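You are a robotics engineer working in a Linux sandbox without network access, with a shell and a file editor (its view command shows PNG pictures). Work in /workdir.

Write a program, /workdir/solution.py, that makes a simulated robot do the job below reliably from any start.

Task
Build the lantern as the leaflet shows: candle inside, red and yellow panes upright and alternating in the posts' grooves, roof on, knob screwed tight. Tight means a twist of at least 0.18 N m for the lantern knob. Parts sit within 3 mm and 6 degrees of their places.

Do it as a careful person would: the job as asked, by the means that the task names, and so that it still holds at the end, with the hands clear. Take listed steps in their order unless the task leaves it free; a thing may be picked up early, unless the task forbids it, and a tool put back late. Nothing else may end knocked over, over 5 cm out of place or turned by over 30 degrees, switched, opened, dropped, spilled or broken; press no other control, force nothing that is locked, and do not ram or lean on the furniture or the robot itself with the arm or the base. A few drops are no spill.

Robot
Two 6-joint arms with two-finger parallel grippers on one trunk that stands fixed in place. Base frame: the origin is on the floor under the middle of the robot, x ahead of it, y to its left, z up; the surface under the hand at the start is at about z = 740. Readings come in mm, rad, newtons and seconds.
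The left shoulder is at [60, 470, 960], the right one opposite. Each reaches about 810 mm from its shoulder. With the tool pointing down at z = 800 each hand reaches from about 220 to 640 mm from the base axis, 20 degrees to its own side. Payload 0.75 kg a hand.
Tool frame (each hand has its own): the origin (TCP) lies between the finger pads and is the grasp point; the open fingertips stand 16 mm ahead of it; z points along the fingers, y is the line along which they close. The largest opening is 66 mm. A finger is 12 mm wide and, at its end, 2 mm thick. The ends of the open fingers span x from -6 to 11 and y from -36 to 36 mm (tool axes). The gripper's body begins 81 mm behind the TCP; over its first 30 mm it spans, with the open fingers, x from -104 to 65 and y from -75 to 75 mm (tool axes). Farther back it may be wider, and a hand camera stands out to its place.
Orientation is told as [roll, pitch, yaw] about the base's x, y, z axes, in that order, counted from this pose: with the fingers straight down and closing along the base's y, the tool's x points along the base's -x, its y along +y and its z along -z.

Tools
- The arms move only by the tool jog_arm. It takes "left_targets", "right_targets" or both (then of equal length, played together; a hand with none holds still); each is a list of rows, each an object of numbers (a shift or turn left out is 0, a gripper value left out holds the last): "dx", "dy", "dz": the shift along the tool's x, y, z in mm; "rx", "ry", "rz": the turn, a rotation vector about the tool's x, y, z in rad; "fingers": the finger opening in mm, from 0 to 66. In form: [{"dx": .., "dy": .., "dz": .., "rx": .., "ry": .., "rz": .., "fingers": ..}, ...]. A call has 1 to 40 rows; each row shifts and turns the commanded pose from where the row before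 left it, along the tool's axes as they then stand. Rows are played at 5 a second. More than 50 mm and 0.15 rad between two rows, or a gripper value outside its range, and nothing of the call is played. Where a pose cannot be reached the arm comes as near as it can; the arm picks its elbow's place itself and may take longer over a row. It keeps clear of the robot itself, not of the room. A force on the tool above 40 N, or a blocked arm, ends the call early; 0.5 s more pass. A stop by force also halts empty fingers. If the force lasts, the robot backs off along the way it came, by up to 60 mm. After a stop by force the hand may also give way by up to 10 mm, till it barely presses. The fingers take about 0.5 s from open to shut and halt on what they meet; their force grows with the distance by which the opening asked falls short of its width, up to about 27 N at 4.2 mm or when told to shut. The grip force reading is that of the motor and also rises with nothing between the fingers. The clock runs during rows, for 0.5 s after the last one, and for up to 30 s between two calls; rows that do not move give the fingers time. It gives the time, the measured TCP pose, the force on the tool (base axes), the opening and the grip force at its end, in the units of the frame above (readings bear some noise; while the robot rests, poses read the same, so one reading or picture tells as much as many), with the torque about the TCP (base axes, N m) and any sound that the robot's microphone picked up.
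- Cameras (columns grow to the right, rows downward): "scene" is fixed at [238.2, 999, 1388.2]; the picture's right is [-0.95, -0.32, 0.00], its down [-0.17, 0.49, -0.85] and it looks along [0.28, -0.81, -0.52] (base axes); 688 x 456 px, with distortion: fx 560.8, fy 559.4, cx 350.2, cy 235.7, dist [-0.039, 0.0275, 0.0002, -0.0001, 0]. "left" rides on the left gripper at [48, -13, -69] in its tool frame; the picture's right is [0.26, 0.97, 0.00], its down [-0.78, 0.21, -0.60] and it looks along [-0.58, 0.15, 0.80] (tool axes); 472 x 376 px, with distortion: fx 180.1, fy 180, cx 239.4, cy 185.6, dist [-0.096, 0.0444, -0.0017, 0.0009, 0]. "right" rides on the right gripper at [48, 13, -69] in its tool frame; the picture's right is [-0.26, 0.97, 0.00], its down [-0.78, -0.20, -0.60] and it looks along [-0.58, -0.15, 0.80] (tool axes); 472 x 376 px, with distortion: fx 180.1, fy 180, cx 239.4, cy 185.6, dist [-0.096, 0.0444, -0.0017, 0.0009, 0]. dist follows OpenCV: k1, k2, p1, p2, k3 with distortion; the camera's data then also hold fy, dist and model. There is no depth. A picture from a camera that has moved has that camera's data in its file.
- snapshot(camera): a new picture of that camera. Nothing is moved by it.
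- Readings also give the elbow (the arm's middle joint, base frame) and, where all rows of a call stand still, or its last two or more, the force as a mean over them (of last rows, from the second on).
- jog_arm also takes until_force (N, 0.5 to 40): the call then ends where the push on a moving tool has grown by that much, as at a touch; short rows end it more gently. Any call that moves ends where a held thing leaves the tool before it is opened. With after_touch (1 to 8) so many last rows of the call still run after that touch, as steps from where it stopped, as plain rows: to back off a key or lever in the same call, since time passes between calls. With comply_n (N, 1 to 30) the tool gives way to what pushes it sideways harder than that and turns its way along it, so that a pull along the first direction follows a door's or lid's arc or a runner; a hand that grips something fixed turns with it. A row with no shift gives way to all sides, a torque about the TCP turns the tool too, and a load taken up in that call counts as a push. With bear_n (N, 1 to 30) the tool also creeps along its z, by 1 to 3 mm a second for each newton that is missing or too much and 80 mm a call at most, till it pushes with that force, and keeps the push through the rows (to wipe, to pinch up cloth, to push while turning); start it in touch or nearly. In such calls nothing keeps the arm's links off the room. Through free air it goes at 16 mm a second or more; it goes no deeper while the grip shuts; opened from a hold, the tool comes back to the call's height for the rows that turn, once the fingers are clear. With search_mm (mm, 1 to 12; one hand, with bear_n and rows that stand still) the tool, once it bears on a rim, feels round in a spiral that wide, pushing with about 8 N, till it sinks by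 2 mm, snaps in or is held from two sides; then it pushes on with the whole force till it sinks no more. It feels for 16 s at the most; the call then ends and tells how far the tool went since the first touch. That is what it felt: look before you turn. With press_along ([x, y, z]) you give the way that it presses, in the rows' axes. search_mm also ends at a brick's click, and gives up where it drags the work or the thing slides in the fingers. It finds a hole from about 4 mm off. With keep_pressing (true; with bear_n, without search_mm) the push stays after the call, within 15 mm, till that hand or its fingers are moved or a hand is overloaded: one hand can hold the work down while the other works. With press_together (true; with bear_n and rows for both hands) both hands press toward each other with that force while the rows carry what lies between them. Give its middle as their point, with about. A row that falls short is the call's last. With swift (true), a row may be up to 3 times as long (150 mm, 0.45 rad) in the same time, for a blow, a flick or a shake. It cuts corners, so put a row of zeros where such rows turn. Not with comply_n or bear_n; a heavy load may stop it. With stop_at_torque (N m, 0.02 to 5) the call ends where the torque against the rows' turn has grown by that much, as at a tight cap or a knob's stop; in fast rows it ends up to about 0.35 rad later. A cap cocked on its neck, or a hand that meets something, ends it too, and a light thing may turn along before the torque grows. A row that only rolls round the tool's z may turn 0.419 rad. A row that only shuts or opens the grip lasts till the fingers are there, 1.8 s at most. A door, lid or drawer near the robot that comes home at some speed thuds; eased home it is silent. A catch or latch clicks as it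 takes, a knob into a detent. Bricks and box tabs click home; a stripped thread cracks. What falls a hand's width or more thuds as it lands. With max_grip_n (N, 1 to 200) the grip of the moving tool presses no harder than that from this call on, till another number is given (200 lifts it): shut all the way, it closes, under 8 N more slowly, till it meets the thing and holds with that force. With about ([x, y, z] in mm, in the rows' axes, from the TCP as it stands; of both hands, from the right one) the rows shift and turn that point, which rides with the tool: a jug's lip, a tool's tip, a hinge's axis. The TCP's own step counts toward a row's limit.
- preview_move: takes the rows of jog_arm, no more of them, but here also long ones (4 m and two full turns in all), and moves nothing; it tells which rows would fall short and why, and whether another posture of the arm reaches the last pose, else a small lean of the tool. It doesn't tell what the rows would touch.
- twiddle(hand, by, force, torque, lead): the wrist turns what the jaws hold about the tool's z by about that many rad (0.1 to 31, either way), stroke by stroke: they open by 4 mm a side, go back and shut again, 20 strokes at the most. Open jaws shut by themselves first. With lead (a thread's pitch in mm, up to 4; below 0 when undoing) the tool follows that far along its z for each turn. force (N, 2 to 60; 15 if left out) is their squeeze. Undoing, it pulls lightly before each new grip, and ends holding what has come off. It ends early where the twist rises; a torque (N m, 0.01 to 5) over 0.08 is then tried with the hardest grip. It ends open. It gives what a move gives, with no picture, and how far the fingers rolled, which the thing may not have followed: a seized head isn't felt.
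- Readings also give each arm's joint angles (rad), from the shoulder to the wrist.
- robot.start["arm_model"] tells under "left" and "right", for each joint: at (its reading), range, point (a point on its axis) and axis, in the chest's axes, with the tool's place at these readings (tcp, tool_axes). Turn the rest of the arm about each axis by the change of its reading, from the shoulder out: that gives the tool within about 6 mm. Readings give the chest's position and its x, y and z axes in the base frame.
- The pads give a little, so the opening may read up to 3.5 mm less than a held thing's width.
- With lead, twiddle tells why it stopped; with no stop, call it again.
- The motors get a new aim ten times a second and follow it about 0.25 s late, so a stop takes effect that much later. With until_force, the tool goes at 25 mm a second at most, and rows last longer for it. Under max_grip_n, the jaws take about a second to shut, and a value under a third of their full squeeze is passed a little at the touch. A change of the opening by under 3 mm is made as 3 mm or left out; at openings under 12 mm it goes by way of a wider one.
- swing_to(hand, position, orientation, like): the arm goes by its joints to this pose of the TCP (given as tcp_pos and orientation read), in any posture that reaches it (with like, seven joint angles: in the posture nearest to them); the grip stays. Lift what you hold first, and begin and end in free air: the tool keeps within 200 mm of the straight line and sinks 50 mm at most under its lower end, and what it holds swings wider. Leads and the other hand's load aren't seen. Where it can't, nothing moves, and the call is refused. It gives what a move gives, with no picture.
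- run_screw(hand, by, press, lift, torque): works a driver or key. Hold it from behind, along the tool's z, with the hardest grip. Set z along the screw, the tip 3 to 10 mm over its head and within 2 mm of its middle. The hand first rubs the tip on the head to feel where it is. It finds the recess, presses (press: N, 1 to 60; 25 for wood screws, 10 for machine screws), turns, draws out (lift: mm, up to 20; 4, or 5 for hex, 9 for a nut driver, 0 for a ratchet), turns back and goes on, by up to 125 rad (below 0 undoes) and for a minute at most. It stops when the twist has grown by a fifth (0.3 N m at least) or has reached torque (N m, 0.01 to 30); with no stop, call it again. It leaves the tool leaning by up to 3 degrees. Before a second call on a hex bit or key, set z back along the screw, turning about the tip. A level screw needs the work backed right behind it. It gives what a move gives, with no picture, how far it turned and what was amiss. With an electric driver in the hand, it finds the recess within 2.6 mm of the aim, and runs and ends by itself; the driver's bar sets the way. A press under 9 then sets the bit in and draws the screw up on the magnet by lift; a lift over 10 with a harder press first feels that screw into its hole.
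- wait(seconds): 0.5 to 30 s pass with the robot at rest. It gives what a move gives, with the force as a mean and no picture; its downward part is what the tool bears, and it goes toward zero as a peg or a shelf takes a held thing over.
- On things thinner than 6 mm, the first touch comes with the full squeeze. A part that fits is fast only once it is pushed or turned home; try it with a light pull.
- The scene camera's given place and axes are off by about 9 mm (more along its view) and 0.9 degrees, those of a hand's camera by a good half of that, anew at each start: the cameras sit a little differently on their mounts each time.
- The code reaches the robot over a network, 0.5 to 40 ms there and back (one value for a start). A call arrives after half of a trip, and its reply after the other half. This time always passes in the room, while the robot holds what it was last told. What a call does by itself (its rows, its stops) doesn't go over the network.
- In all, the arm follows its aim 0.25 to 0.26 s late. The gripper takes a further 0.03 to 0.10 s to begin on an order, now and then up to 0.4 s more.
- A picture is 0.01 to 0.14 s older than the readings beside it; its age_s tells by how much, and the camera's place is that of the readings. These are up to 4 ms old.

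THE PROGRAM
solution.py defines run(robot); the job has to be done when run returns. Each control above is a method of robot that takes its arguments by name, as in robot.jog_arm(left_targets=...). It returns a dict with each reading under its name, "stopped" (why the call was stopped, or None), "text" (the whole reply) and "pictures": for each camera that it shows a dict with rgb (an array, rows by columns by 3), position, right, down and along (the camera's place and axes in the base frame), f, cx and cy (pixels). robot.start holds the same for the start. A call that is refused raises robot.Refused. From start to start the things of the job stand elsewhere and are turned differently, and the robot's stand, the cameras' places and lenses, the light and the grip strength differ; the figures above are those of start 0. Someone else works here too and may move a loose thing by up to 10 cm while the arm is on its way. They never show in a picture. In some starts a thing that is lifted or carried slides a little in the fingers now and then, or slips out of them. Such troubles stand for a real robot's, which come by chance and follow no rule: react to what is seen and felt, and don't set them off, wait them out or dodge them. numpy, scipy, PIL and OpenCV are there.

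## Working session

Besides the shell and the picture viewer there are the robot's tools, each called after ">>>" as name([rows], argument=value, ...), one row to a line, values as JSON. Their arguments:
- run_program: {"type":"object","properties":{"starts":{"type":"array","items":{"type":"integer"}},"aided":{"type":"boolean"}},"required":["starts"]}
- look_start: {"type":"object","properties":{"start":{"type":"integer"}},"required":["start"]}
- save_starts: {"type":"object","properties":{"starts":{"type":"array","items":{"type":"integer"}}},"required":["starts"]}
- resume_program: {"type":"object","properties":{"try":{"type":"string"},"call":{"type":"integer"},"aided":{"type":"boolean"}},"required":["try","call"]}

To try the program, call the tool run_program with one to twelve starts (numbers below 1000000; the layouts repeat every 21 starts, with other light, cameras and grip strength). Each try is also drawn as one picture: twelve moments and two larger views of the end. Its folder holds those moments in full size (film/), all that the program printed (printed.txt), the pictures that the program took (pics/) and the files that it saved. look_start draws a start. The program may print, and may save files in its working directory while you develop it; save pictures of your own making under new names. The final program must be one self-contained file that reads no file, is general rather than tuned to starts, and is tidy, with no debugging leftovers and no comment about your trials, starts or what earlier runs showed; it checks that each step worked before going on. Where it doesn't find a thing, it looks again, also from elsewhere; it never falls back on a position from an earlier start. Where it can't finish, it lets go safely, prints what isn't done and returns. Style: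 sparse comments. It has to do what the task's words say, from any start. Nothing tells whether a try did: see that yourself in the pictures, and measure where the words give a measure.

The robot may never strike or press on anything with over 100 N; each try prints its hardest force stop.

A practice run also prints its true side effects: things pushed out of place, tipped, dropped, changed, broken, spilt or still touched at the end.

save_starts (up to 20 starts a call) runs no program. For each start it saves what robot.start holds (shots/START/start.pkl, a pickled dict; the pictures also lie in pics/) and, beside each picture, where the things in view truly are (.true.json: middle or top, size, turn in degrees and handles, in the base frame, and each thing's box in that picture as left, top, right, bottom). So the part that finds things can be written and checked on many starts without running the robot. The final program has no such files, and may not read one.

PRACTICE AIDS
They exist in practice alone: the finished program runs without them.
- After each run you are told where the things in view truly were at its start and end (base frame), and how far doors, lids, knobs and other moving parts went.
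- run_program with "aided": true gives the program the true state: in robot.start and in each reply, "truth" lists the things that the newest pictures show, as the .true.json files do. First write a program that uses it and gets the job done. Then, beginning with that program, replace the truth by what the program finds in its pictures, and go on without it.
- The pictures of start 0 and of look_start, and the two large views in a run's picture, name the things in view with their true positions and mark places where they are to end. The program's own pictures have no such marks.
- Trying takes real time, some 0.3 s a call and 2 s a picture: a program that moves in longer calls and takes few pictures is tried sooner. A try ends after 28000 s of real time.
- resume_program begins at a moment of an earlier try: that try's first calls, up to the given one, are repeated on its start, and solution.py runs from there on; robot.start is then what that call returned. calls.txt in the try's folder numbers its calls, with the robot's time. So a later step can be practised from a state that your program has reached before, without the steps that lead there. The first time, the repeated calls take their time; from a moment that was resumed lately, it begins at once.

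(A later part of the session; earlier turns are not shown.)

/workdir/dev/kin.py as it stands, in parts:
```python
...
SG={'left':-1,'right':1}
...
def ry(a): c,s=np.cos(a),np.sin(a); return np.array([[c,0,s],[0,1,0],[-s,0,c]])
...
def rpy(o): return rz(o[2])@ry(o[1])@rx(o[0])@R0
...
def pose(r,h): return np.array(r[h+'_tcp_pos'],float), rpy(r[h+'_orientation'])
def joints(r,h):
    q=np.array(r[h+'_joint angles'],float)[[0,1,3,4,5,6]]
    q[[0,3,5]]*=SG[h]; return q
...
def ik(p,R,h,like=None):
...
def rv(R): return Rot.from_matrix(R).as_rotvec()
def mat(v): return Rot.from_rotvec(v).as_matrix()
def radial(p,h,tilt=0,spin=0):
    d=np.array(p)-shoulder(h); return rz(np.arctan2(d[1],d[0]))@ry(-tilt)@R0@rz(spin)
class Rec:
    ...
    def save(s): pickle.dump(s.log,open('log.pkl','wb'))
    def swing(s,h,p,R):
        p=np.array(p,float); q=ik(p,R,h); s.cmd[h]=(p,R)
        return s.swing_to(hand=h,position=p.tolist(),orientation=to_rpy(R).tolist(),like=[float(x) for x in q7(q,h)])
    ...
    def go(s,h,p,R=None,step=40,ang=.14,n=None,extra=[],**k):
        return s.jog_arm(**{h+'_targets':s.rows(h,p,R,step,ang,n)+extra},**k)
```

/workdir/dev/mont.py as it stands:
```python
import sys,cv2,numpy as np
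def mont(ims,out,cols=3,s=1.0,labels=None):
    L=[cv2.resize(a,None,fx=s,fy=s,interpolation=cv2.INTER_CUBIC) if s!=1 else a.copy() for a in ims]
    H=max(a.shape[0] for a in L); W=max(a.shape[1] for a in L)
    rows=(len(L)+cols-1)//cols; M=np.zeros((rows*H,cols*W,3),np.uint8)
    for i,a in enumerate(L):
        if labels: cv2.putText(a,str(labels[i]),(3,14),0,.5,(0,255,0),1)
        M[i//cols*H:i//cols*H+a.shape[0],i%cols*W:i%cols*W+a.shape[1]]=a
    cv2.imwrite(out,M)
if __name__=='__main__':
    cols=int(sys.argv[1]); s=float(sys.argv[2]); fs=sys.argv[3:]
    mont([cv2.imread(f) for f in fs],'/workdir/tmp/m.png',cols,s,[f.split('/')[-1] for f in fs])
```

View /workdir/tmp/m.png

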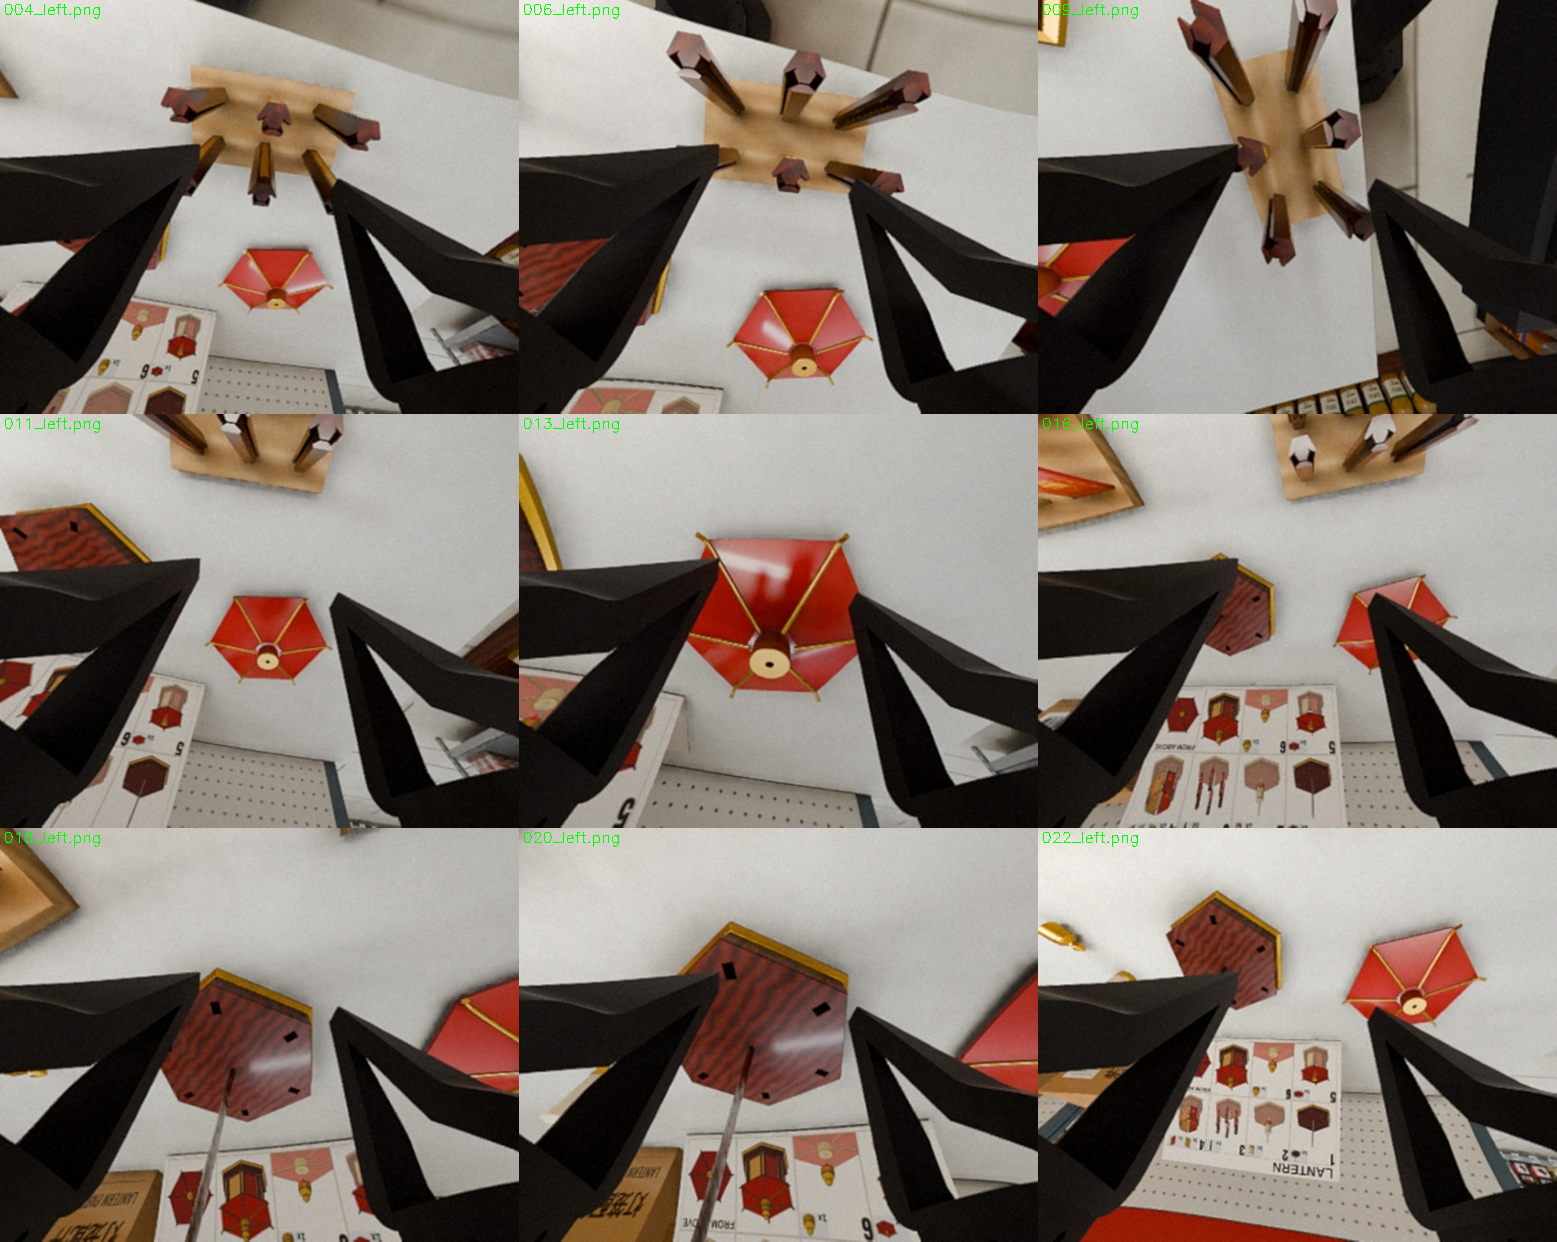

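```bash
cd /workdir; python3 -c "
import cv2,sys; sys.path.insert(0,'dev')
from mont import mont
d='runs/004_start0/pics/'
a=cv2.imread(d+'004_left.png')[50:200,130:360]; b=cv2.imread(d+'006_left.png')[15:185,120:390]; c=cv2.imread(d+'009_left.png')[0:250,110:330]; e=cv2.imread(d+'020_left.png')[70:270,130:320]
g=lambda a:(255*(a/255.)**.7).astype('uint8')
mont([g(cv2.resize(x,None,fx=s,fy=s,interpolation=cv2.INTER_CUBIC)) for x,s in ((a,3.5),(b,3),(c,2.8),(e,3.4))],'tmp/m.png',2)
"
```

```text
(no output)
```

View /workdir/tmp/m.png

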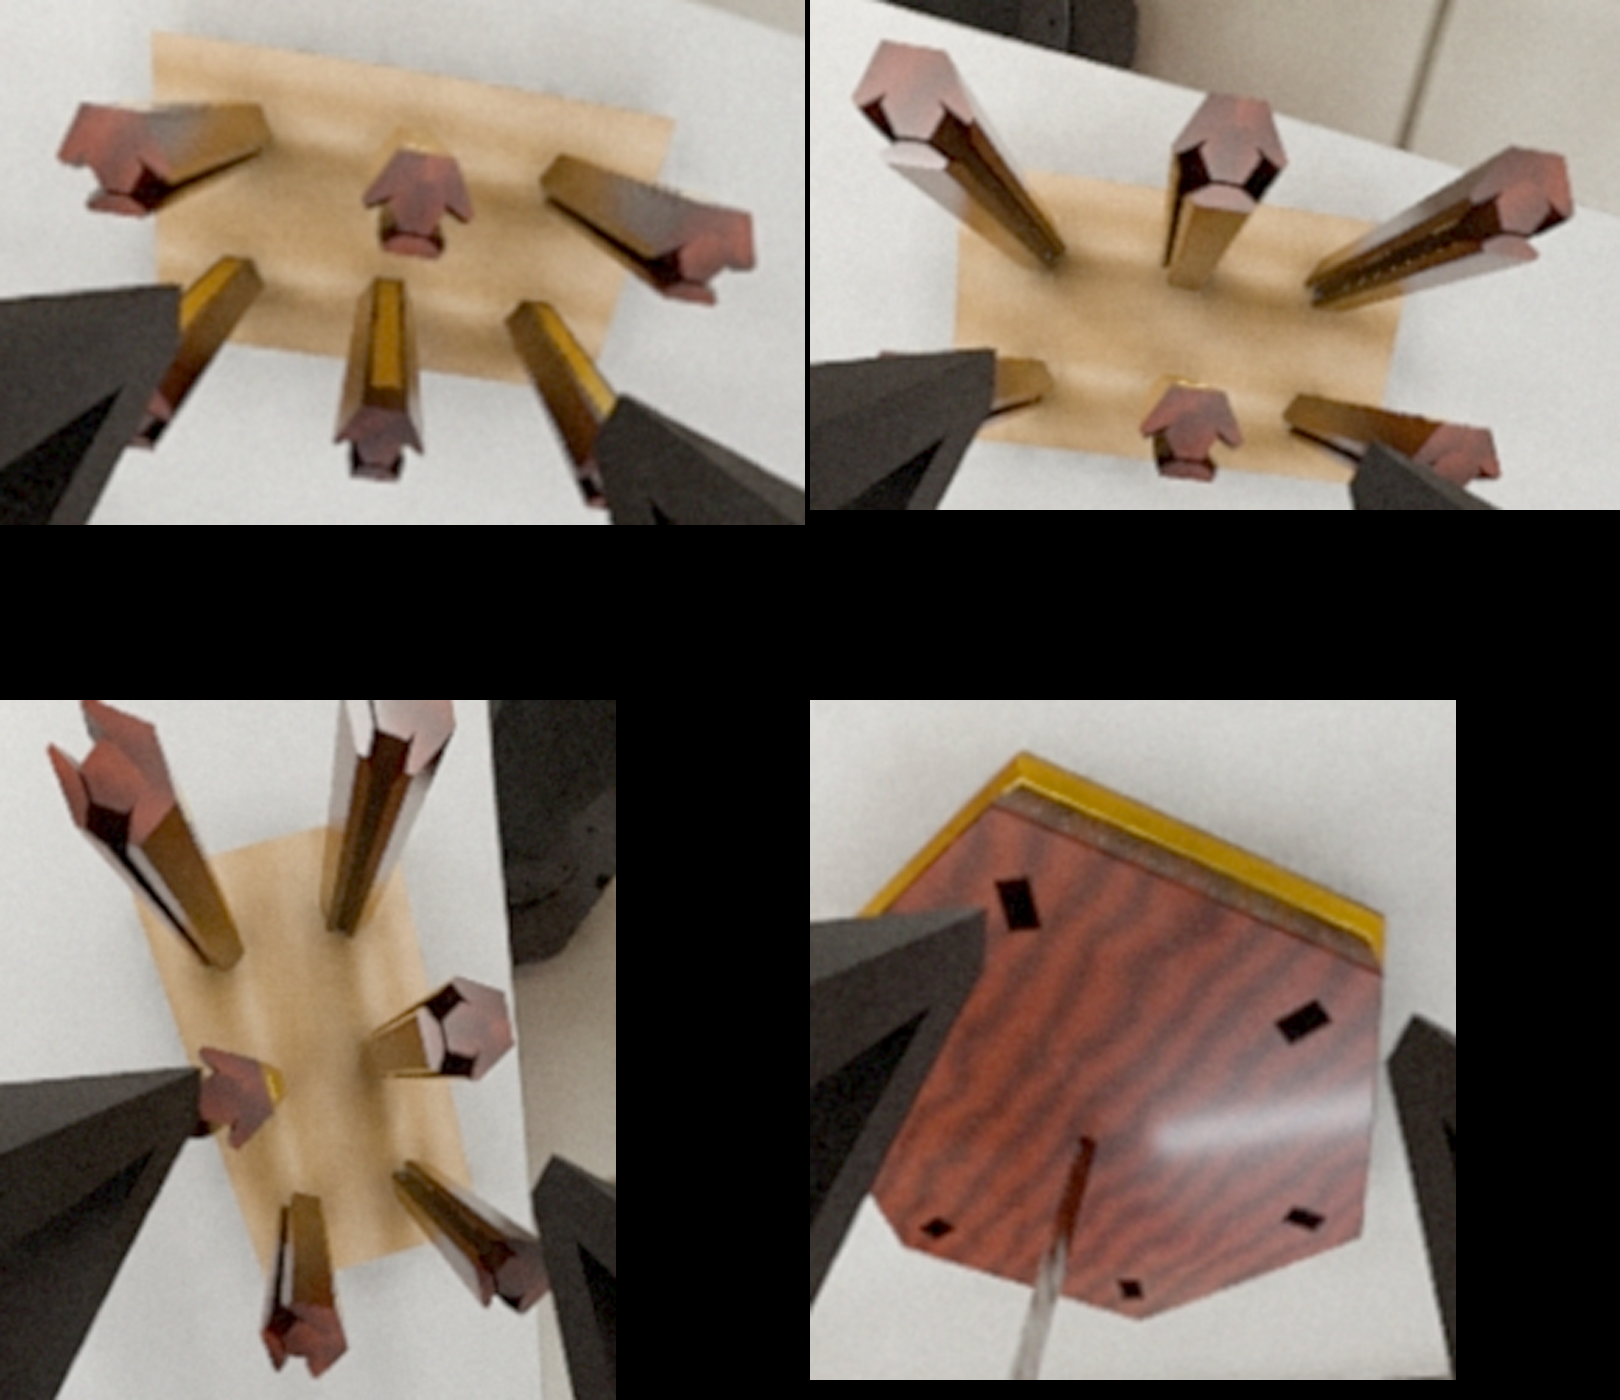

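```bash
cd /workdir; cat > solution.py <<'EOF'
import sys; sys.path.insert(0,'/workdir/dev')
from kin import *
def run(robot):
    b=Rec(robot); np.set_printoptions(precision=3,suppress=True,linewidth=200)
    try:
        def look(h,p,R,sw=False):
            t0=time.time()
            if ik(np.array(p,float),R,h) is None: print('unreach',p); return
            r=b.swing(h,p,R) if sw else b.go(h,p,R,extra=[{}])
            print(len(b.log),h,r['time'],r['stopped'],pose(r,h)[0]-p,ik(np.array(p,float),R,h)-joints(r,h),round(time.time()-t0,1))
            b.snapshot(camera=h)
        h='left'
        look(h,[425,254,1015],rpy([0,0,0]),True)
        look(h,[700,260,1000],rpy([0,-.8,-.3]))
        look(h,[760,240,960],rpy([0,-1.1,-.3]))
        look(h,[400,400,1050],rpy([0,0,0]))
        h='right'
        look(h,[350,-50,980],rpy([0,0,0]),True)
        look(h,[330,-120,900],rpy([0,0,0]))
        look(h,[380,-170,900],rpy([0,0,1.5]))
        look(h,[450,-200,950],rpy([0,0,0]))
        look(h,[530,-200,900],rpy([0,0,0.5]))
        look(h,[545,-150,810],rpy([0,-.2,0.5]))
        look(h,[545,-150,900],rpy([0,-.4,0.5]))
        look(h,[610,-120,850],rpy([0,-.5,0.5]))
        look(h,[500,-200,1000],rpy([0,0,0.5]))
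        b.snapshot(camera='scene')
    finally: b.save()
EOF
```

```text
(no output)
```

>>> run_program(starts=[0])

```text
start 0: the program ran to its end; ended at 23 s after 27 calls; force stops 0; side effects: none; picture: runs/005_start0/film.png
truly, at the start (base frame, mm): lantern base middle [613.0, 146.0, 840.0], turned -8.0 degrees; battery candle middle [643.0, -92.0, 775.0], turned 0.0 degrees; lantern post middle [364.0, 408.0, 811.0], turned -175.0 degrees; lantern post middle [369.0, 354.0, 811.0], turned -175.0 degrees; lantern post middle [374.0, 299.0, 811.0], turned -175.0 degrees; lantern post middle [413.0, 413.0, 811.0], turned -175.0 degrees; lantern post middle [419.0, 358.0, 811.0], turned -175.0 degrees; lantern post middle [424.0, 304.0, 811.0], turned -175.0 degrees; yellow lantern pane middle [354.0, 11.0, 802.0], turned -82.0 degrees; red lantern pane middle [366.0, -81.0, 802.0], turned -82.0 degrees; yellow lantern pane middle [379.0, -173.0, 802.0], turned -82.0 degrees; red lantern pane middle [417.0, 20.0, 802.0], turned -82.0 degrees; yellow lantern pane middle [430.0, -72.0, 802.0], turned -82.0 degrees; red lantern pane middle [443.0, -164.0, 802.0], turned -82.0 degrees; lantern roof middle [671.0, 443.0, 768.0], turned -77.0 degrees; lantern knob middle [564.0, -122.0, 754.0], turned 33.0 degrees
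truly, at the end (base frame, mm): lantern base middle [613.0, 146.0, 840.0], turned -8.0 degrees; battery candle middle [643.0, -92.0, 775.0], turned 0.0 degrees; lantern post middle [364.0, 408.0, 811.0], turned -175.0 degrees; lantern post middle [369.0, 354.0, 811.0], turned -175.0 degrees; lantern post middle [374.0, 299.0, 811.0], turned -175.0 degrees; lantern post middle [413.0, 413.0, 811.0], turned -175.0 degrees; lantern post middle [419.0, 358.0, 811.0], turned -175.0 degrees; lantern post middle [424.0, 304.0, 811.0], turned -175.0 degrees; yellow lantern pane middle [354.0, 11.0, 802.0], turned -82.0 degrees; red lantern pane middle [366.0, -81.0, 802.0], turned -82.0 degrees; yellow lantern pane middle [379.0, -173.0, 802.0], turned -82.0 degrees; red lantern pane middle [417.0, 20.0, 802.0], turned -82.0 degrees; yellow lantern pane middle [430.0, -72.0, 802.0], turned -82.0 degrees; red lantern pane middle [443.0, -164.0, 802.0], turned -82.0 degrees; lantern roof middle [671.0, 443.0, 768.0], turned -77.0 degrees; lantern knob middle [564.0, -122.0, 754.0], turned 33.0 degrees
2 left 0.8 None [ 0.6  0.2 -8.2] [-0.002 -0.018 -0.002  0.    -0.002 -0.005] 1.0
4 left 3.2 None [ -3.6   1.  -16.2] [-0.001 -0.009 -0.019  0.    -0.005  0.001] 2.0
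6 left 4.5 None [ -3.    3.6 -17.2] [-0.002 -0.01  -0.017 -0.015 -0.014  0.008] 1.1
8 left 7.5 None [ 1.5 -0.9 -8.8] [ 0.003 -0.023 -0.002 -0.002  0.    -0.006] 2.4
10 right 8.3 None [-1.5 -0.4 -6.5] [-0.003 -0.009 -0.003 -0.002 -0.003  0.004] 0.7
12 right 9.6 None [ -5.4  -1.1 -13.9] [-0.008 -0.03  -0.004  0.    -0.006 -0.009] 1.1
14 right 12.6 None [ -5.   -0.6 -13.7] [-0.008 -0.029 -0.004  0.003 -0.001 -0.009] 2.4
16 right 15.6 None [-4.6 -0.1 -9.2] [-0.005 -0.01  -0.015 -0.002  0.     0.011] 2.4
18 right 17.1 None [ -5.1  -0.4 -10.3] [-0.004 -0.006 -0.024 -0.002  0.009 -0.005] 1.3
20 right 18.5 None [-2.4 -3.7 -8.3] [ 0.003 -0.012 -0.002 -0.    -0.009  0.005] 1.2
22 right 19.8 None [ -0.8  -6.  -23.3] [ 0.008 -0.043  0.005 -0.004 -0.013  0.003] 1.2
24 right 21.2 None [ -7.9   0.5 -14.5] [-0.008 -0.011 -0.018  0.007 -0.004 -0.005] 1.2
26 right 23.1 None [ -3.7   2.2 -23.5] [-0.009 -0.033 -0.022  0.002  0.006 -0.004] 1.6
```

```bash
cd /workdir; d=$(ls -d runs/*|tail -1); python3 dev/mont.py 3 1.1 $(ls $d/pics/*left.png | tail -3|head -2) $(ls $d/pics/*right.png | tail -8|head -7)
```

```text
(no output)
```

View /workdir/tmp/m.png

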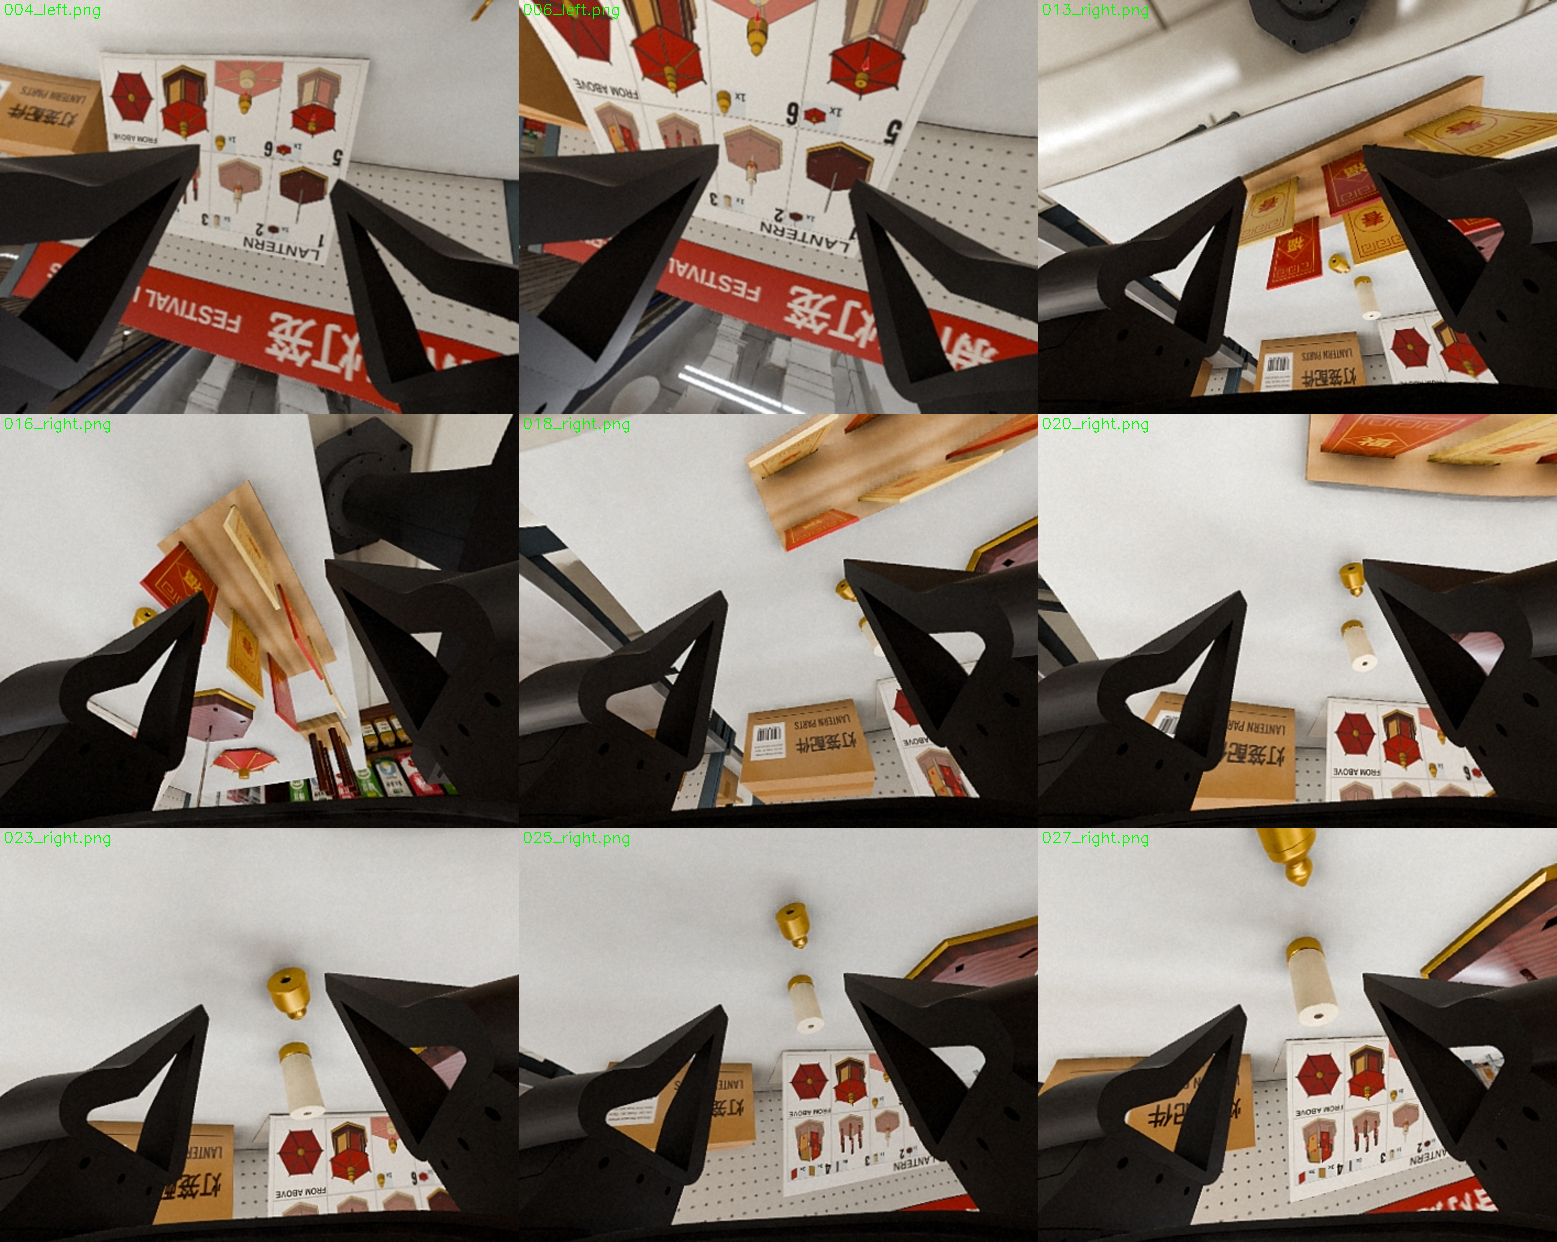

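```bash
cd /workdir; python3 -c "
import cv2,sys; sys.path.insert(0,'dev')
from mont import mont
d='runs/005_start0/pics/'
a=cv2.imread(d+'006_left.png')[0:240,30:420][::-1,::-1]; b=cv2.imread(d+'027_right.png')[180:340,215:400][::-1,::-1]
c=cv2.imread(d+'023_right.png')[110:280,220:320]; e=cv2.imread(d+'027_right.png')[0:190,180:300]
mont([cv2.resize(x,None,fx=s,fy=s,interpolation=cv2.INTER_CUBIC) for x,s in ((a,2.2),(b,3.4),(c,3.2),(e,2.8))],'tmp/m.png',2)
mont([cv2.imread(f'shots/{i}/pics/000_{h}.png') for i in range(1,11) for h in ('left','right')],'tmp/m2.png',5,.65)
"
```

```text
(no output)
```

View /workdir/tmp/m.png

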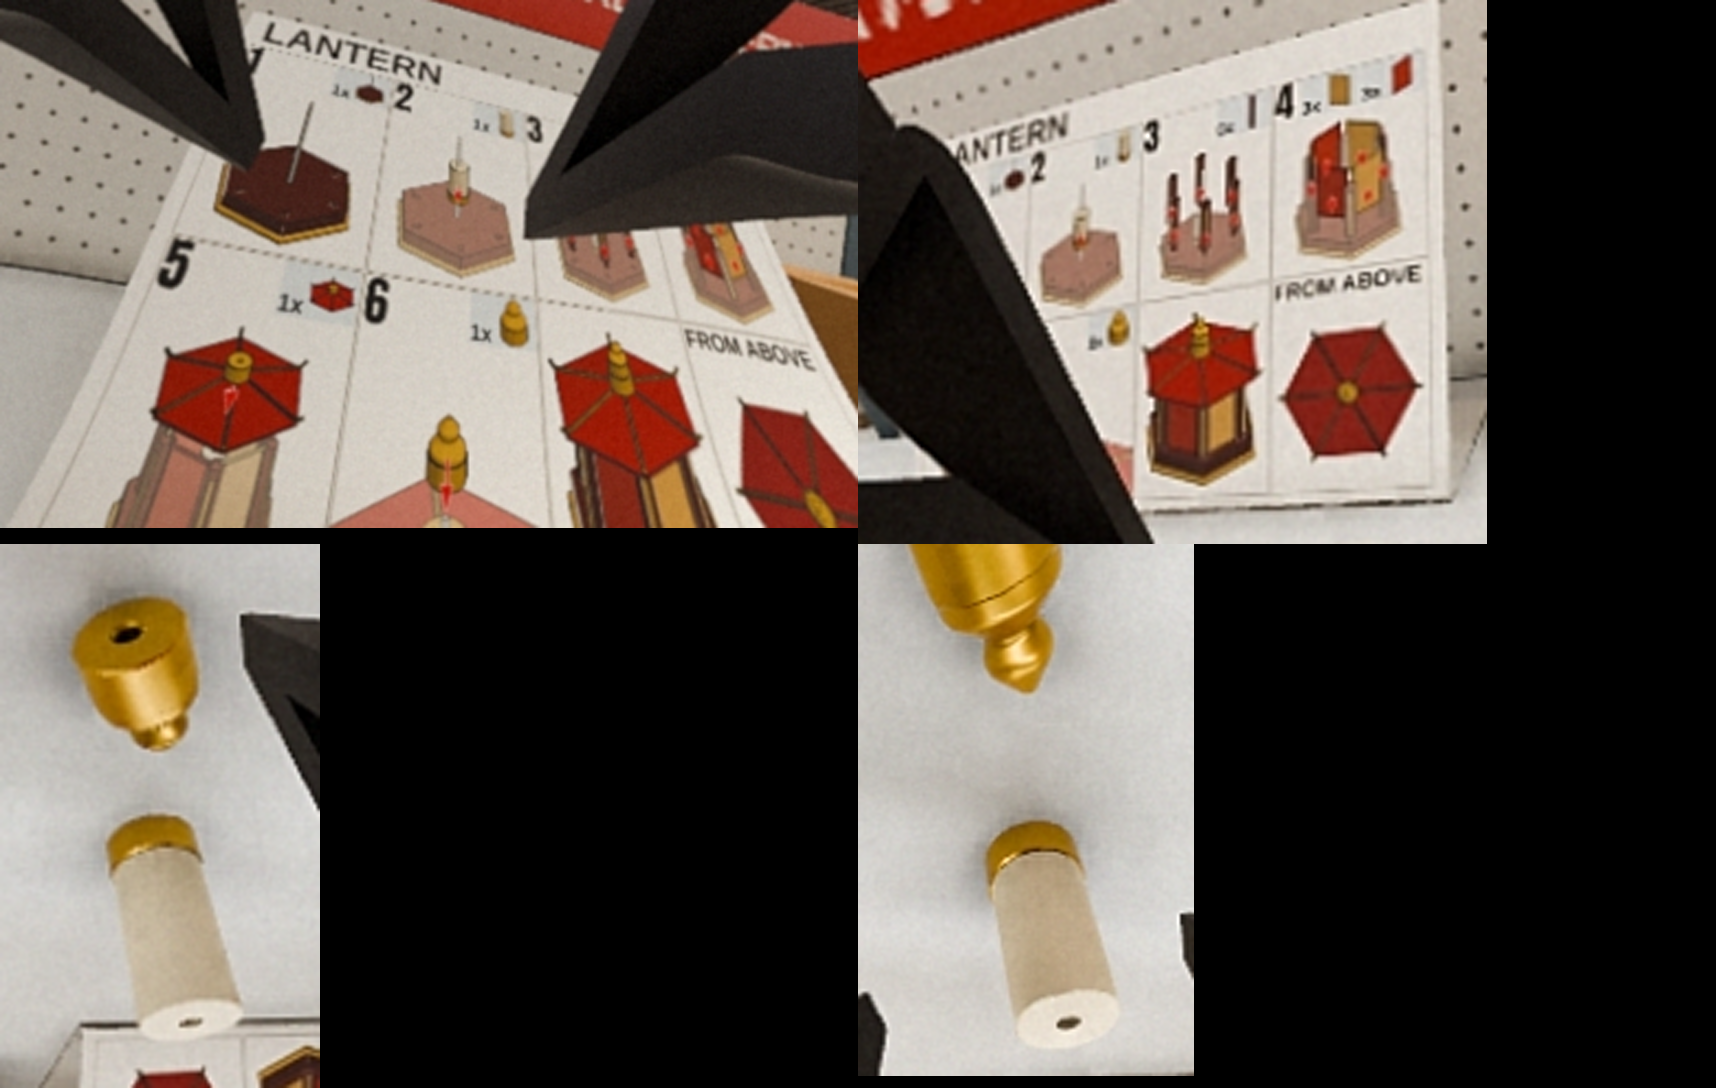

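View /workdir/tmp/m2.png

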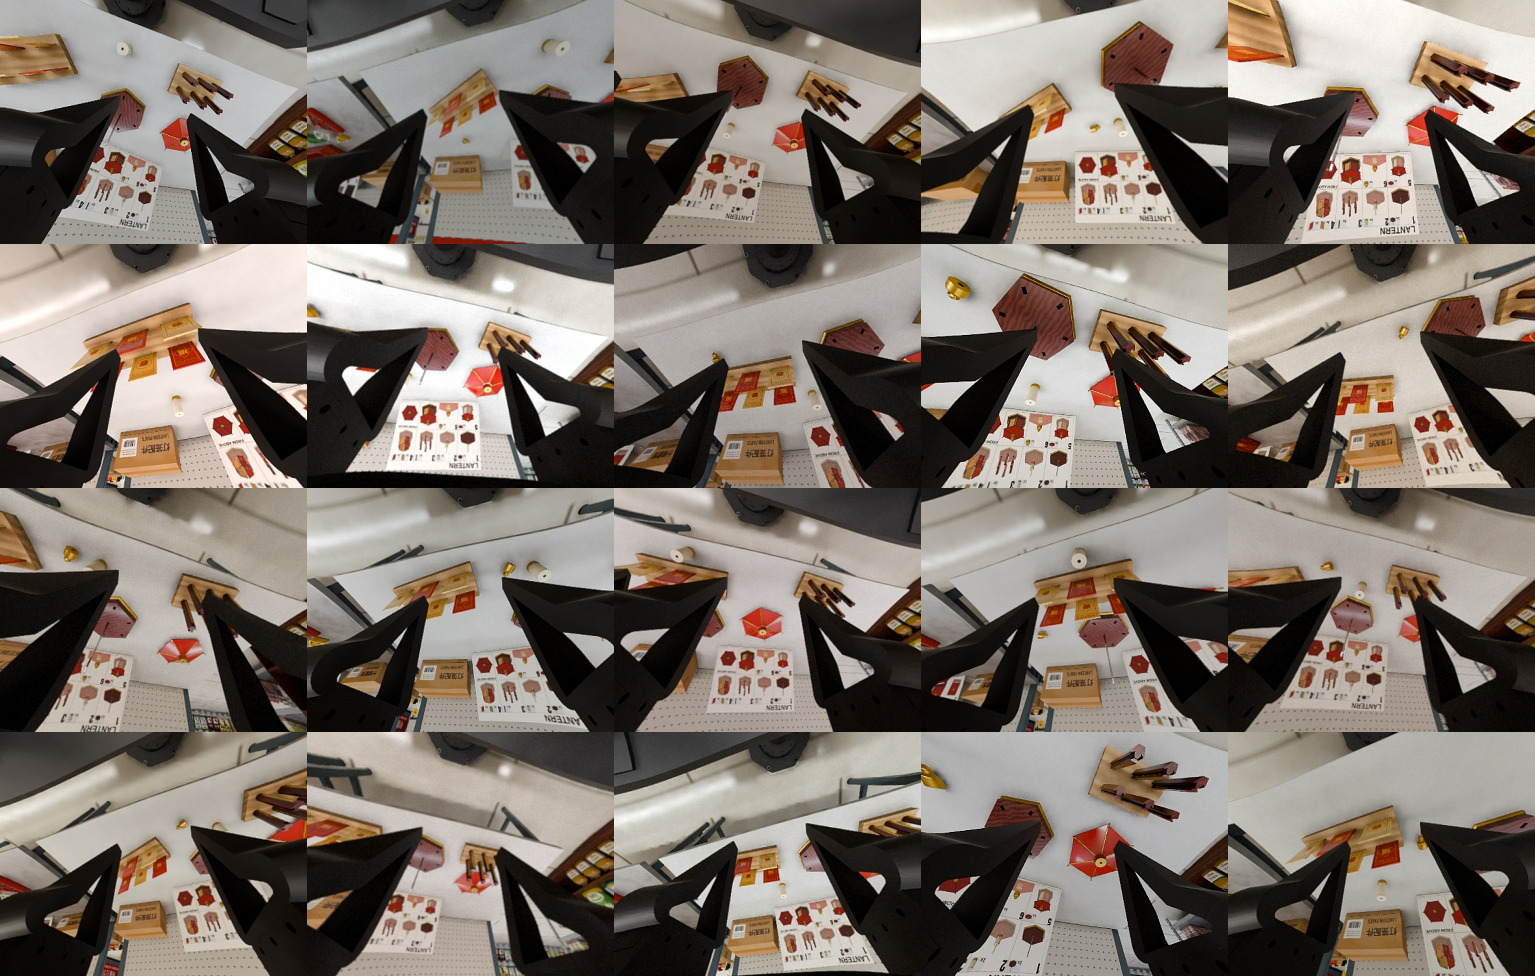

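```bash
cd /workdir
python3 - <<'EOF'
import sys; sys.path.insert(0,'/workdir/dev')
from kin import *
np.set_printoptions(precision=4,suppress=True,linewidth=200)
L=pickle.load(open('/workdir/runs/005_start0/log.pkl','rb'))
last=None
for e in L[1:]:
    r=e[2]
    if e[0]=='snapshot':
        h=e[1]['camera']
        if h=='scene': continue
        c=r['pictures'][h]; p,R=pose(last,h); C=np.c_[c['right'],c['down'],c['along']]
        print(h,(R.T@(c['position']-p)).round(2),rv(R.T@C),ik(p,R,h)-joints(last,h),c['age_s'], (joints(last,h)/0.001534%1).round(1))
    else: last=r
EOF
```

```text
left [ 47.79 -11.8  -68.37] [-0.5431 -0.4169  1.2643] [-0.001   0.0007 -0.0007 -0.0005 -0.0008  0.0001] 0.019 [0.2 0.4 0.6 0.  1.  0.1]
left [ 47.77 -11.78 -68.29] [-0.543  -0.4171  1.2655] [-0.0008  0.0006  0.001  -0.0005  0.0003 -0.0008] 0.024 [0.7 0.8 0.9 0.6 0.6 0.2]
left [ 48.16 -12.   -68.32] [-0.5431 -0.4163  1.2643] [ 0.0003 -0.0002 -0.0013 -0.0052  0.0002  0.0039] 0.047 [0.7 0.2 0.4 0.6 0.9 0.7]
left [ 47.9  -12.14 -68.6 ] [-0.5424 -0.4167  1.2653] [-0.     -0.0007  0.0007  0.0003 -0.0015 -0.0021] 0.021 [0.7 0.9 0.9 0.3 0.7 0.6]
right [ 47.5   12.73 -68.31] [-0.4472 -0.5803  1.7609] [-0.0006  0.0012  0.0006 -0.0018  0.      0.0003] 0.018 [0.7 0.9 0.3 0.3 0.9 0.1]
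right [ 47.61  12.66 -68.43] [-0.4476 -0.5808  1.7601] [-0.0002 -0.0004 -0.0001  0.0003 -0.0011  0.0004] 0.041 [0.  0.3 0.4 0.  1.  0.7]
right [ 47.55  12.59 -68.05] [-0.451  -0.5806  1.7595] [ 0.0005 -0.0014  0.0017 -0.0006  0.0002  0.0023] 0.025 [0.1 0.1 0.5 0.  0.8 0.9]
right [ 47.85  12.83 -68.27] [-0.4462 -0.581   1.759 ] [-0.0009  0.0002  0.     -0.0001 -0.0006  0.0006] 0.022 [0.3 0.8 0.4 0.3 0.7 0.9]
right [ 47.63  13.18 -68.49] [-0.4474 -0.5806  1.7608] [-0.0004 -0.0005  0.0011  0.0006 -0.      0.0002] 0.023 [0.2 0.4 0.1 0.3 0.7 0.9]
right [ 47.56  12.85 -68.33] [-0.4479 -0.5811  1.761 ] [ 0.0001  0.0002 -0.0001  0.0008 -0.0016  0.0007] 0.023 [0.  0.1 0.2 0.3 0.2 0.3]
right [ 47.63  13.01 -68.28] [-0.4477 -0.5805  1.7601] [-0.0005 -0.0015  0.0001 -0.0006 -0.0008 -0.    ] 0.046 [0.3 0.6 0.1 0.7 0.4 0.3]
right [ 47.48  12.9  -68.54] [-0.447  -0.5813  1.7611] [ 0.0008  0.0003 -0.0003  0.0007 -0.0019 -0.0006] 0.022 [0.  0.6 0.6 0.5 0.9 0.7]
right [ 47.2   12.71 -68.42] [-0.4481 -0.5788  1.7593] [-0.0003 -0.0023  0.0032 -0.0003 -0.0031  0.0025] 0.015 [0.4 0.7 0.4 0.7 0.  0.2]
```

```bash
cd /workdir; cat > solution.py <<'EOF'
import sys; sys.path.insert(0,'/workdir/dev')
from kin import *
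def run(robot):
    b=Rec(robot); np.set_printoptions(precision=3,suppress=True,linewidth=200)
    T=robot.start['truth']; rng=np.random.default_rng(1)
    def at(n): return np.mean([t['centre'] for t in T if n in t['name']],0)*[1,1,0]+[0,0,760]
    try:
        park={h:(np.array([330.,-SG[h]*520,1080]),rpy([0,0,0])) for h in SG}
        for h in SG: b.swing(h,*park[h])
        b.snapshot(camera='scene')
        for h in SG:
            b.go(h,np.array([480.,-SG[h]*500,1000]),rpy([0,0.4,0]))
            for w in (66,44,24,3,66):
                b.jog_arm(**{h+'_targets':[{'fingers':w}]*4}); b.snapshot(camera=h)
            tg=[at('base'),at('roof'),at('post'),at('base')] if h=='left' else [at('pane'),at('base')]
            n=0; spin=0
            while n<30:
                t=tg[n%len(tg)]
                p=np.array([*(t[:2]+rng.uniform(-160,160,2)),rng.uniform(1000,1060)])
                z=t-p; z/=np.linalg.norm(z)
                if z[2]>-.75: continue
                sp=np.clip(spin+rng.uniform(-1.2,1.2),-2.6,2.6)
                Rr=radial(p,h,0,sp); ax=np.cross(Rr[:,2],z); R=mat(ax/np.linalg.norm(ax)*np.arcsin(np.linalg.norm(ax)))@Rr
                R=R@ry(rng.uniform(-.15,.1)); p=p-R[:,0]*30
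                q=ik(p,R,h)
                if q is None or q[2]<.5 or q[4]<.4 or q[4]>2.1 or abs(q[5])>2.9 or abs(q[3])>1.5 or p[2]<995: continue
                spin=sp; n+=1
                r=b.go(h,p,R,extra=[{},{}]); b.snapshot(camera=h)
            b.go(h,*park[h])
    finally: b.save()
EOF
```

```text
(no output)
```

>>> run_program(starts=[0,2,4], aided=true)

```text
start 0: the program ran to its end; ended at 183 s after 147 calls; force stops 0; side effects: none; picture: runs/006_start0/film.png
truly, at the start (base frame, mm): lantern base middle [613.0, 146.0, 840.0], turned -8.0 degrees; battery candle middle [643.0, -92.0, 775.0], turned 0.0 degrees; lantern post middle [364.0, 408.0, 811.0], turned -175.0 degrees; lantern post middle [369.0, 354.0, 811.0], turned -175.0 degrees; lantern post middle [374.0, 299.0, 811.0], turned -175.0 degrees; lantern post middle [413.0, 413.0, 811.0], turned -175.0 degrees; lantern post middle [419.0, 358.0, 811.0], turned -175.0 degrees; lantern post middle [424.0, 304.0, 811.0], turned -175.0 degrees; yellow lantern pane middle [354.0, 11.0, 802.0], turned -82.0 degrees; red lantern pane middle [366.0, -81.0, 802.0], turned -82.0 degrees; yellow lantern pane middle [379.0, -173.0, 802.0], turned -82.0 degrees; red lantern pane middle [417.0, 20.0, 802.0], turned -82.0 degrees; yellow lantern pane middle [430.0, -72.0, 802.0], turned -82.0 degrees; red lantern pane middle [443.0, -164.0, 802.0], turned -82.0 degrees; lantern roof middle [671.0, 443.0, 768.0], turned -77.0 degrees; lantern knob middle [564.0, -122.0, 754.0], turned 33.0 degrees
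truly, at the end (base frame, mm): lantern base middle [613.0, 146.0, 840.0], turned -8.0 degrees; battery candle middle [643.0, -92.0, 775.0], turned 0.0 degrees; lantern post middle [364.0, 408.0, 811.0], turned -175.0 degrees; lantern post middle [369.0, 354.0, 811.0], turned -175.0 degrees; lantern post middle [374.0, 299.0, 811.0], turned -175.0 degrees; lantern post middle [413.0, 413.0, 811.0], turned -175.0 degrees; lantern post middle [419.0, 358.0, 811.0], turned -175.0 degrees; lantern post middle [424.0, 304.0, 811.0], turned -175.0 degrees; yellow lantern pane middle [354.0, 11.0, 802.0], turned -82.0 degrees; red lantern pane middle [366.0, -81.0, 802.0], turned -82.0 degrees; yellow lantern pane middle [379.0, -173.0, 802.0], turned -82.0 degrees; red lantern pane middle [417.0, 20.0, 802.0], turned -82.0 degrees; yellow lantern pane middle [430.0, -72.0, 802.0], turned -82.0 degrees; red lantern pane middle [443.0, -164.0, 802.0], turned -82.0 degrees; lantern roof middle [671.0, 443.0, 768.0], turned -77.0 degrees; lantern knob middle [564.0, -122.0, 754.0], turned 33.0 degrees

start 2: the program ran to its end; ended at 185 s after 147 calls; force stops 0; side effects: none; picture: runs/006_start2/film.png
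truly, at the start (base frame, mm): lantern base middle [382.0, 6.0, 840.0], turned 177.0 degrees; battery candle middle [587.0, -21.0, 775.0], turned -146.0 degrees; lantern post middle [313.0, 357.0, 811.0], turned 174.0 degrees; lantern post middle [307.0, 303.0, 811.0], turned 174.0 degrees; lantern post middle [302.0, 248.0, 811.0], turned 174.0 degrees; lantern post middle [362.0, 353.0, 811.0], turned 174.0 degrees; lantern post middle [357.0, 298.0, 811.0], turned 174.0 degrees; lantern post middle [352.0, 243.0, 811.0], turned 174.0 degrees; yellow lantern pane middle [430.0, -259.0, 802.0], turned -69.0 degrees; red lantern pane middle [464.0, -345.0, 802.0], turned -69.0 degrees; yellow lantern pane middle [497.0, -432.0, 802.0], turned -69.0 degrees; red lantern pane middle [490.0, -235.0, 802.0], turned -69.0 degrees; yellow lantern pane middle [523.0, -322.0, 802.0], turned -69.0 degrees; red lantern pane middle [557.0, -409.0, 802.0], turned -69.0 degrees; lantern roof middle [587.0, 280.0, 768.0], turned 64.0 degrees; lantern knob middle [597.0, -110.0, 754.0], turned 103.0 degrees
truly, at the end (base frame, mm): lantern base middle [382.0, 6.0, 840.0], turned 177.0 degrees; battery candle middle [587.0, -21.0, 775.0], turned -146.0 degrees; lantern post middle [313.0, 357.0, 811.0], turned 174.0 degrees; lantern post middle [307.0, 303.0, 811.0], turned 174.0 degrees; lantern post middle [302.0, 248.0, 811.0], turned 174.0 degrees; lantern post middle [362.0, 353.0, 811.0], turned 174.0 degrees; lantern post middle [357.0, 298.0, 811.0], turned 174.0 degrees; lantern post middle [352.0, 243.0, 811.0], turned 174.0 degrees; yellow lantern pane middle [430.0, -259.0, 802.0], turned -69.0 degrees; red lantern pane middle [464.0, -345.0, 802.0], turned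 -69.0 degrees; yellow lantern pane middle [497.0, -432.0, 802.0], turned -69.0 degrees; red lantern pane middle [490.0, -235.0, 802.0], turned -69.0 degrees; yellow lantern pane middle [523.0, -322.0, 802.0], turned -69.0 degrees; red lantern pane middle [557.0, -409.0, 802.0], turned -69.0 degrees; lantern roof middle [587.0, 280.0, 768.0], turned 64.0 degrees; lantern knob middle [597.0, -110.0, 754.0], turned 103.0 degrees

start 4: the program ran to its end; ended at 158 s after 147 calls; force stops 0; side effects: none; picture: runs/006_start4/film.png
truly, at the start (base frame, mm): lantern base middle [488.0, 102.0, 840.0], turned -81.0 degrees; battery candle middle [640.0, -6.0, 775.0], turned -72.0 degrees; lantern post middle [379.0, 413.0, 811.0], turned 174.0 degrees; lantern post middle [373.0, 359.0, 811.0], turned 174.0 degrees; lantern post middle [368.0, 304.0, 811.0], turned 174.0 degrees; lantern post middle [429.0, 408.0, 811.0], turned 174.0 degrees; lantern post middle [423.0, 353.0, 811.0], turned 174.0 degrees; lantern post middle [417.0, 299.0, 811.0], turned 174.0 degrees; yellow lantern pane middle [486.0, -104.0, 802.0], turned -90.0 degrees; red lantern pane middle [487.0, -197.0, 802.0], turned -90.0 degrees; yellow lantern pane middle [488.0, -290.0, 802.0], turned -90.0 degrees; red lantern pane middle [550.0, -103.0, 802.0], turned -90.0 degrees; yellow lantern pane middle [551.0, -196.0, 802.0], turned -90.0 degrees; red lantern pane middle [552.0, -289.0, 802.0], turned -90.0 degrees; lantern roof middle [606.0, 352.0, 768.0], turned 172.0 degrees; lantern knob middle [418.0, -294.0, 754.0], turned 179.0 degrees
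truly, at the end (base frame, mm): lantern base middle [488.0, 102.0, 840.0], turned -81.0 degrees; battery candle middle [640.0, -6.0, 775.0], turned -72.0 degrees; lantern post middle [379.0, 413.0, 811.0], turned 174.0 degrees; lantern post middle [373.0, 359.0, 811.0], turned 174.0 degrees; lantern post middle [368.0, 304.0, 811.0], turned 174.0 degrees; lantern post middle [429.0, 408.0, 811.0], turned 174.0 degrees; lantern post middle [423.0, 353.0, 811.0], turned 174.0 degrees; lantern post middle [417.0, 299.0, 811.0], turned 174.0 degrees; yellow lantern pane middle [486.0, -104.0, 802.0], turned -90.0 degrees; red lantern pane middle [487.0, -197.0, 802.0], turned -90.0 degrees; yellow lantern pane middle [488.0, -290.0, 802.0], turned -90.0 degrees; red lantern pane middle [550.0, -103.0, 802.0], turned -90.0 degrees; yellow lantern pane middle [551.0, -196.0, 802.0], turned -90.0 degrees; red lantern pane middle [552.0, -289.0, 802.0], turned -90.0 degrees; lantern roof middle [606.0, 352.0, 768.0], turned 172.0 degrees; lantern knob middle [418.0, -294.0, 754.0], turned 179.0 degrees
```

```bash
cd /workdir; ls runs; ls -la --time-style=full-iso runs/00[678]*/{log.pkl,solution.py}; d=$(ls -d runs/*start0|tail -1); python3 - <<EOF
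import cv2,sys,glob; sys.path.insert(0,'dev')
from mont import mont
f=sorted(glob.glob('$d/pics/*right.png'))[1:5]
g=lambda a:(255*(a/255.)**.55).astype('uint8')
mont([g(cv2.imread(x)) for x in f],'tmp/m.png',2,1.7)
EOF
```

```text
002_start1
003_start0
004_start0
005_start0
006_start0
006_start2
006_start4
-rw-r--r-- 1 agent agent 40858523 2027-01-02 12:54:23.353116287 +0000 runs/006_start0/log.pkl
-rw-r--r-- 1 agent agent     1576 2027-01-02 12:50:38.451035855 +0000 runs/006_start0/solution.py
-rw-r--r-- 1 agent agent 40860127 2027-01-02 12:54:26.305116395 +0000 runs/006_start2/log.pkl
-rw-r--r-- 1 agent agent     1576 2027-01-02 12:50:38.842099691 +0000 runs/006_start2/solution.py
-rw-r--r-- 1 agent agent 40857850 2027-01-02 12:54:02.813115536 +0000 runs/006_start4/log.pkl
-rw-r--r-- 1 agent agent     1576 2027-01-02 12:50:38.554236298 +0000 runs/006_start4/solution.py
```

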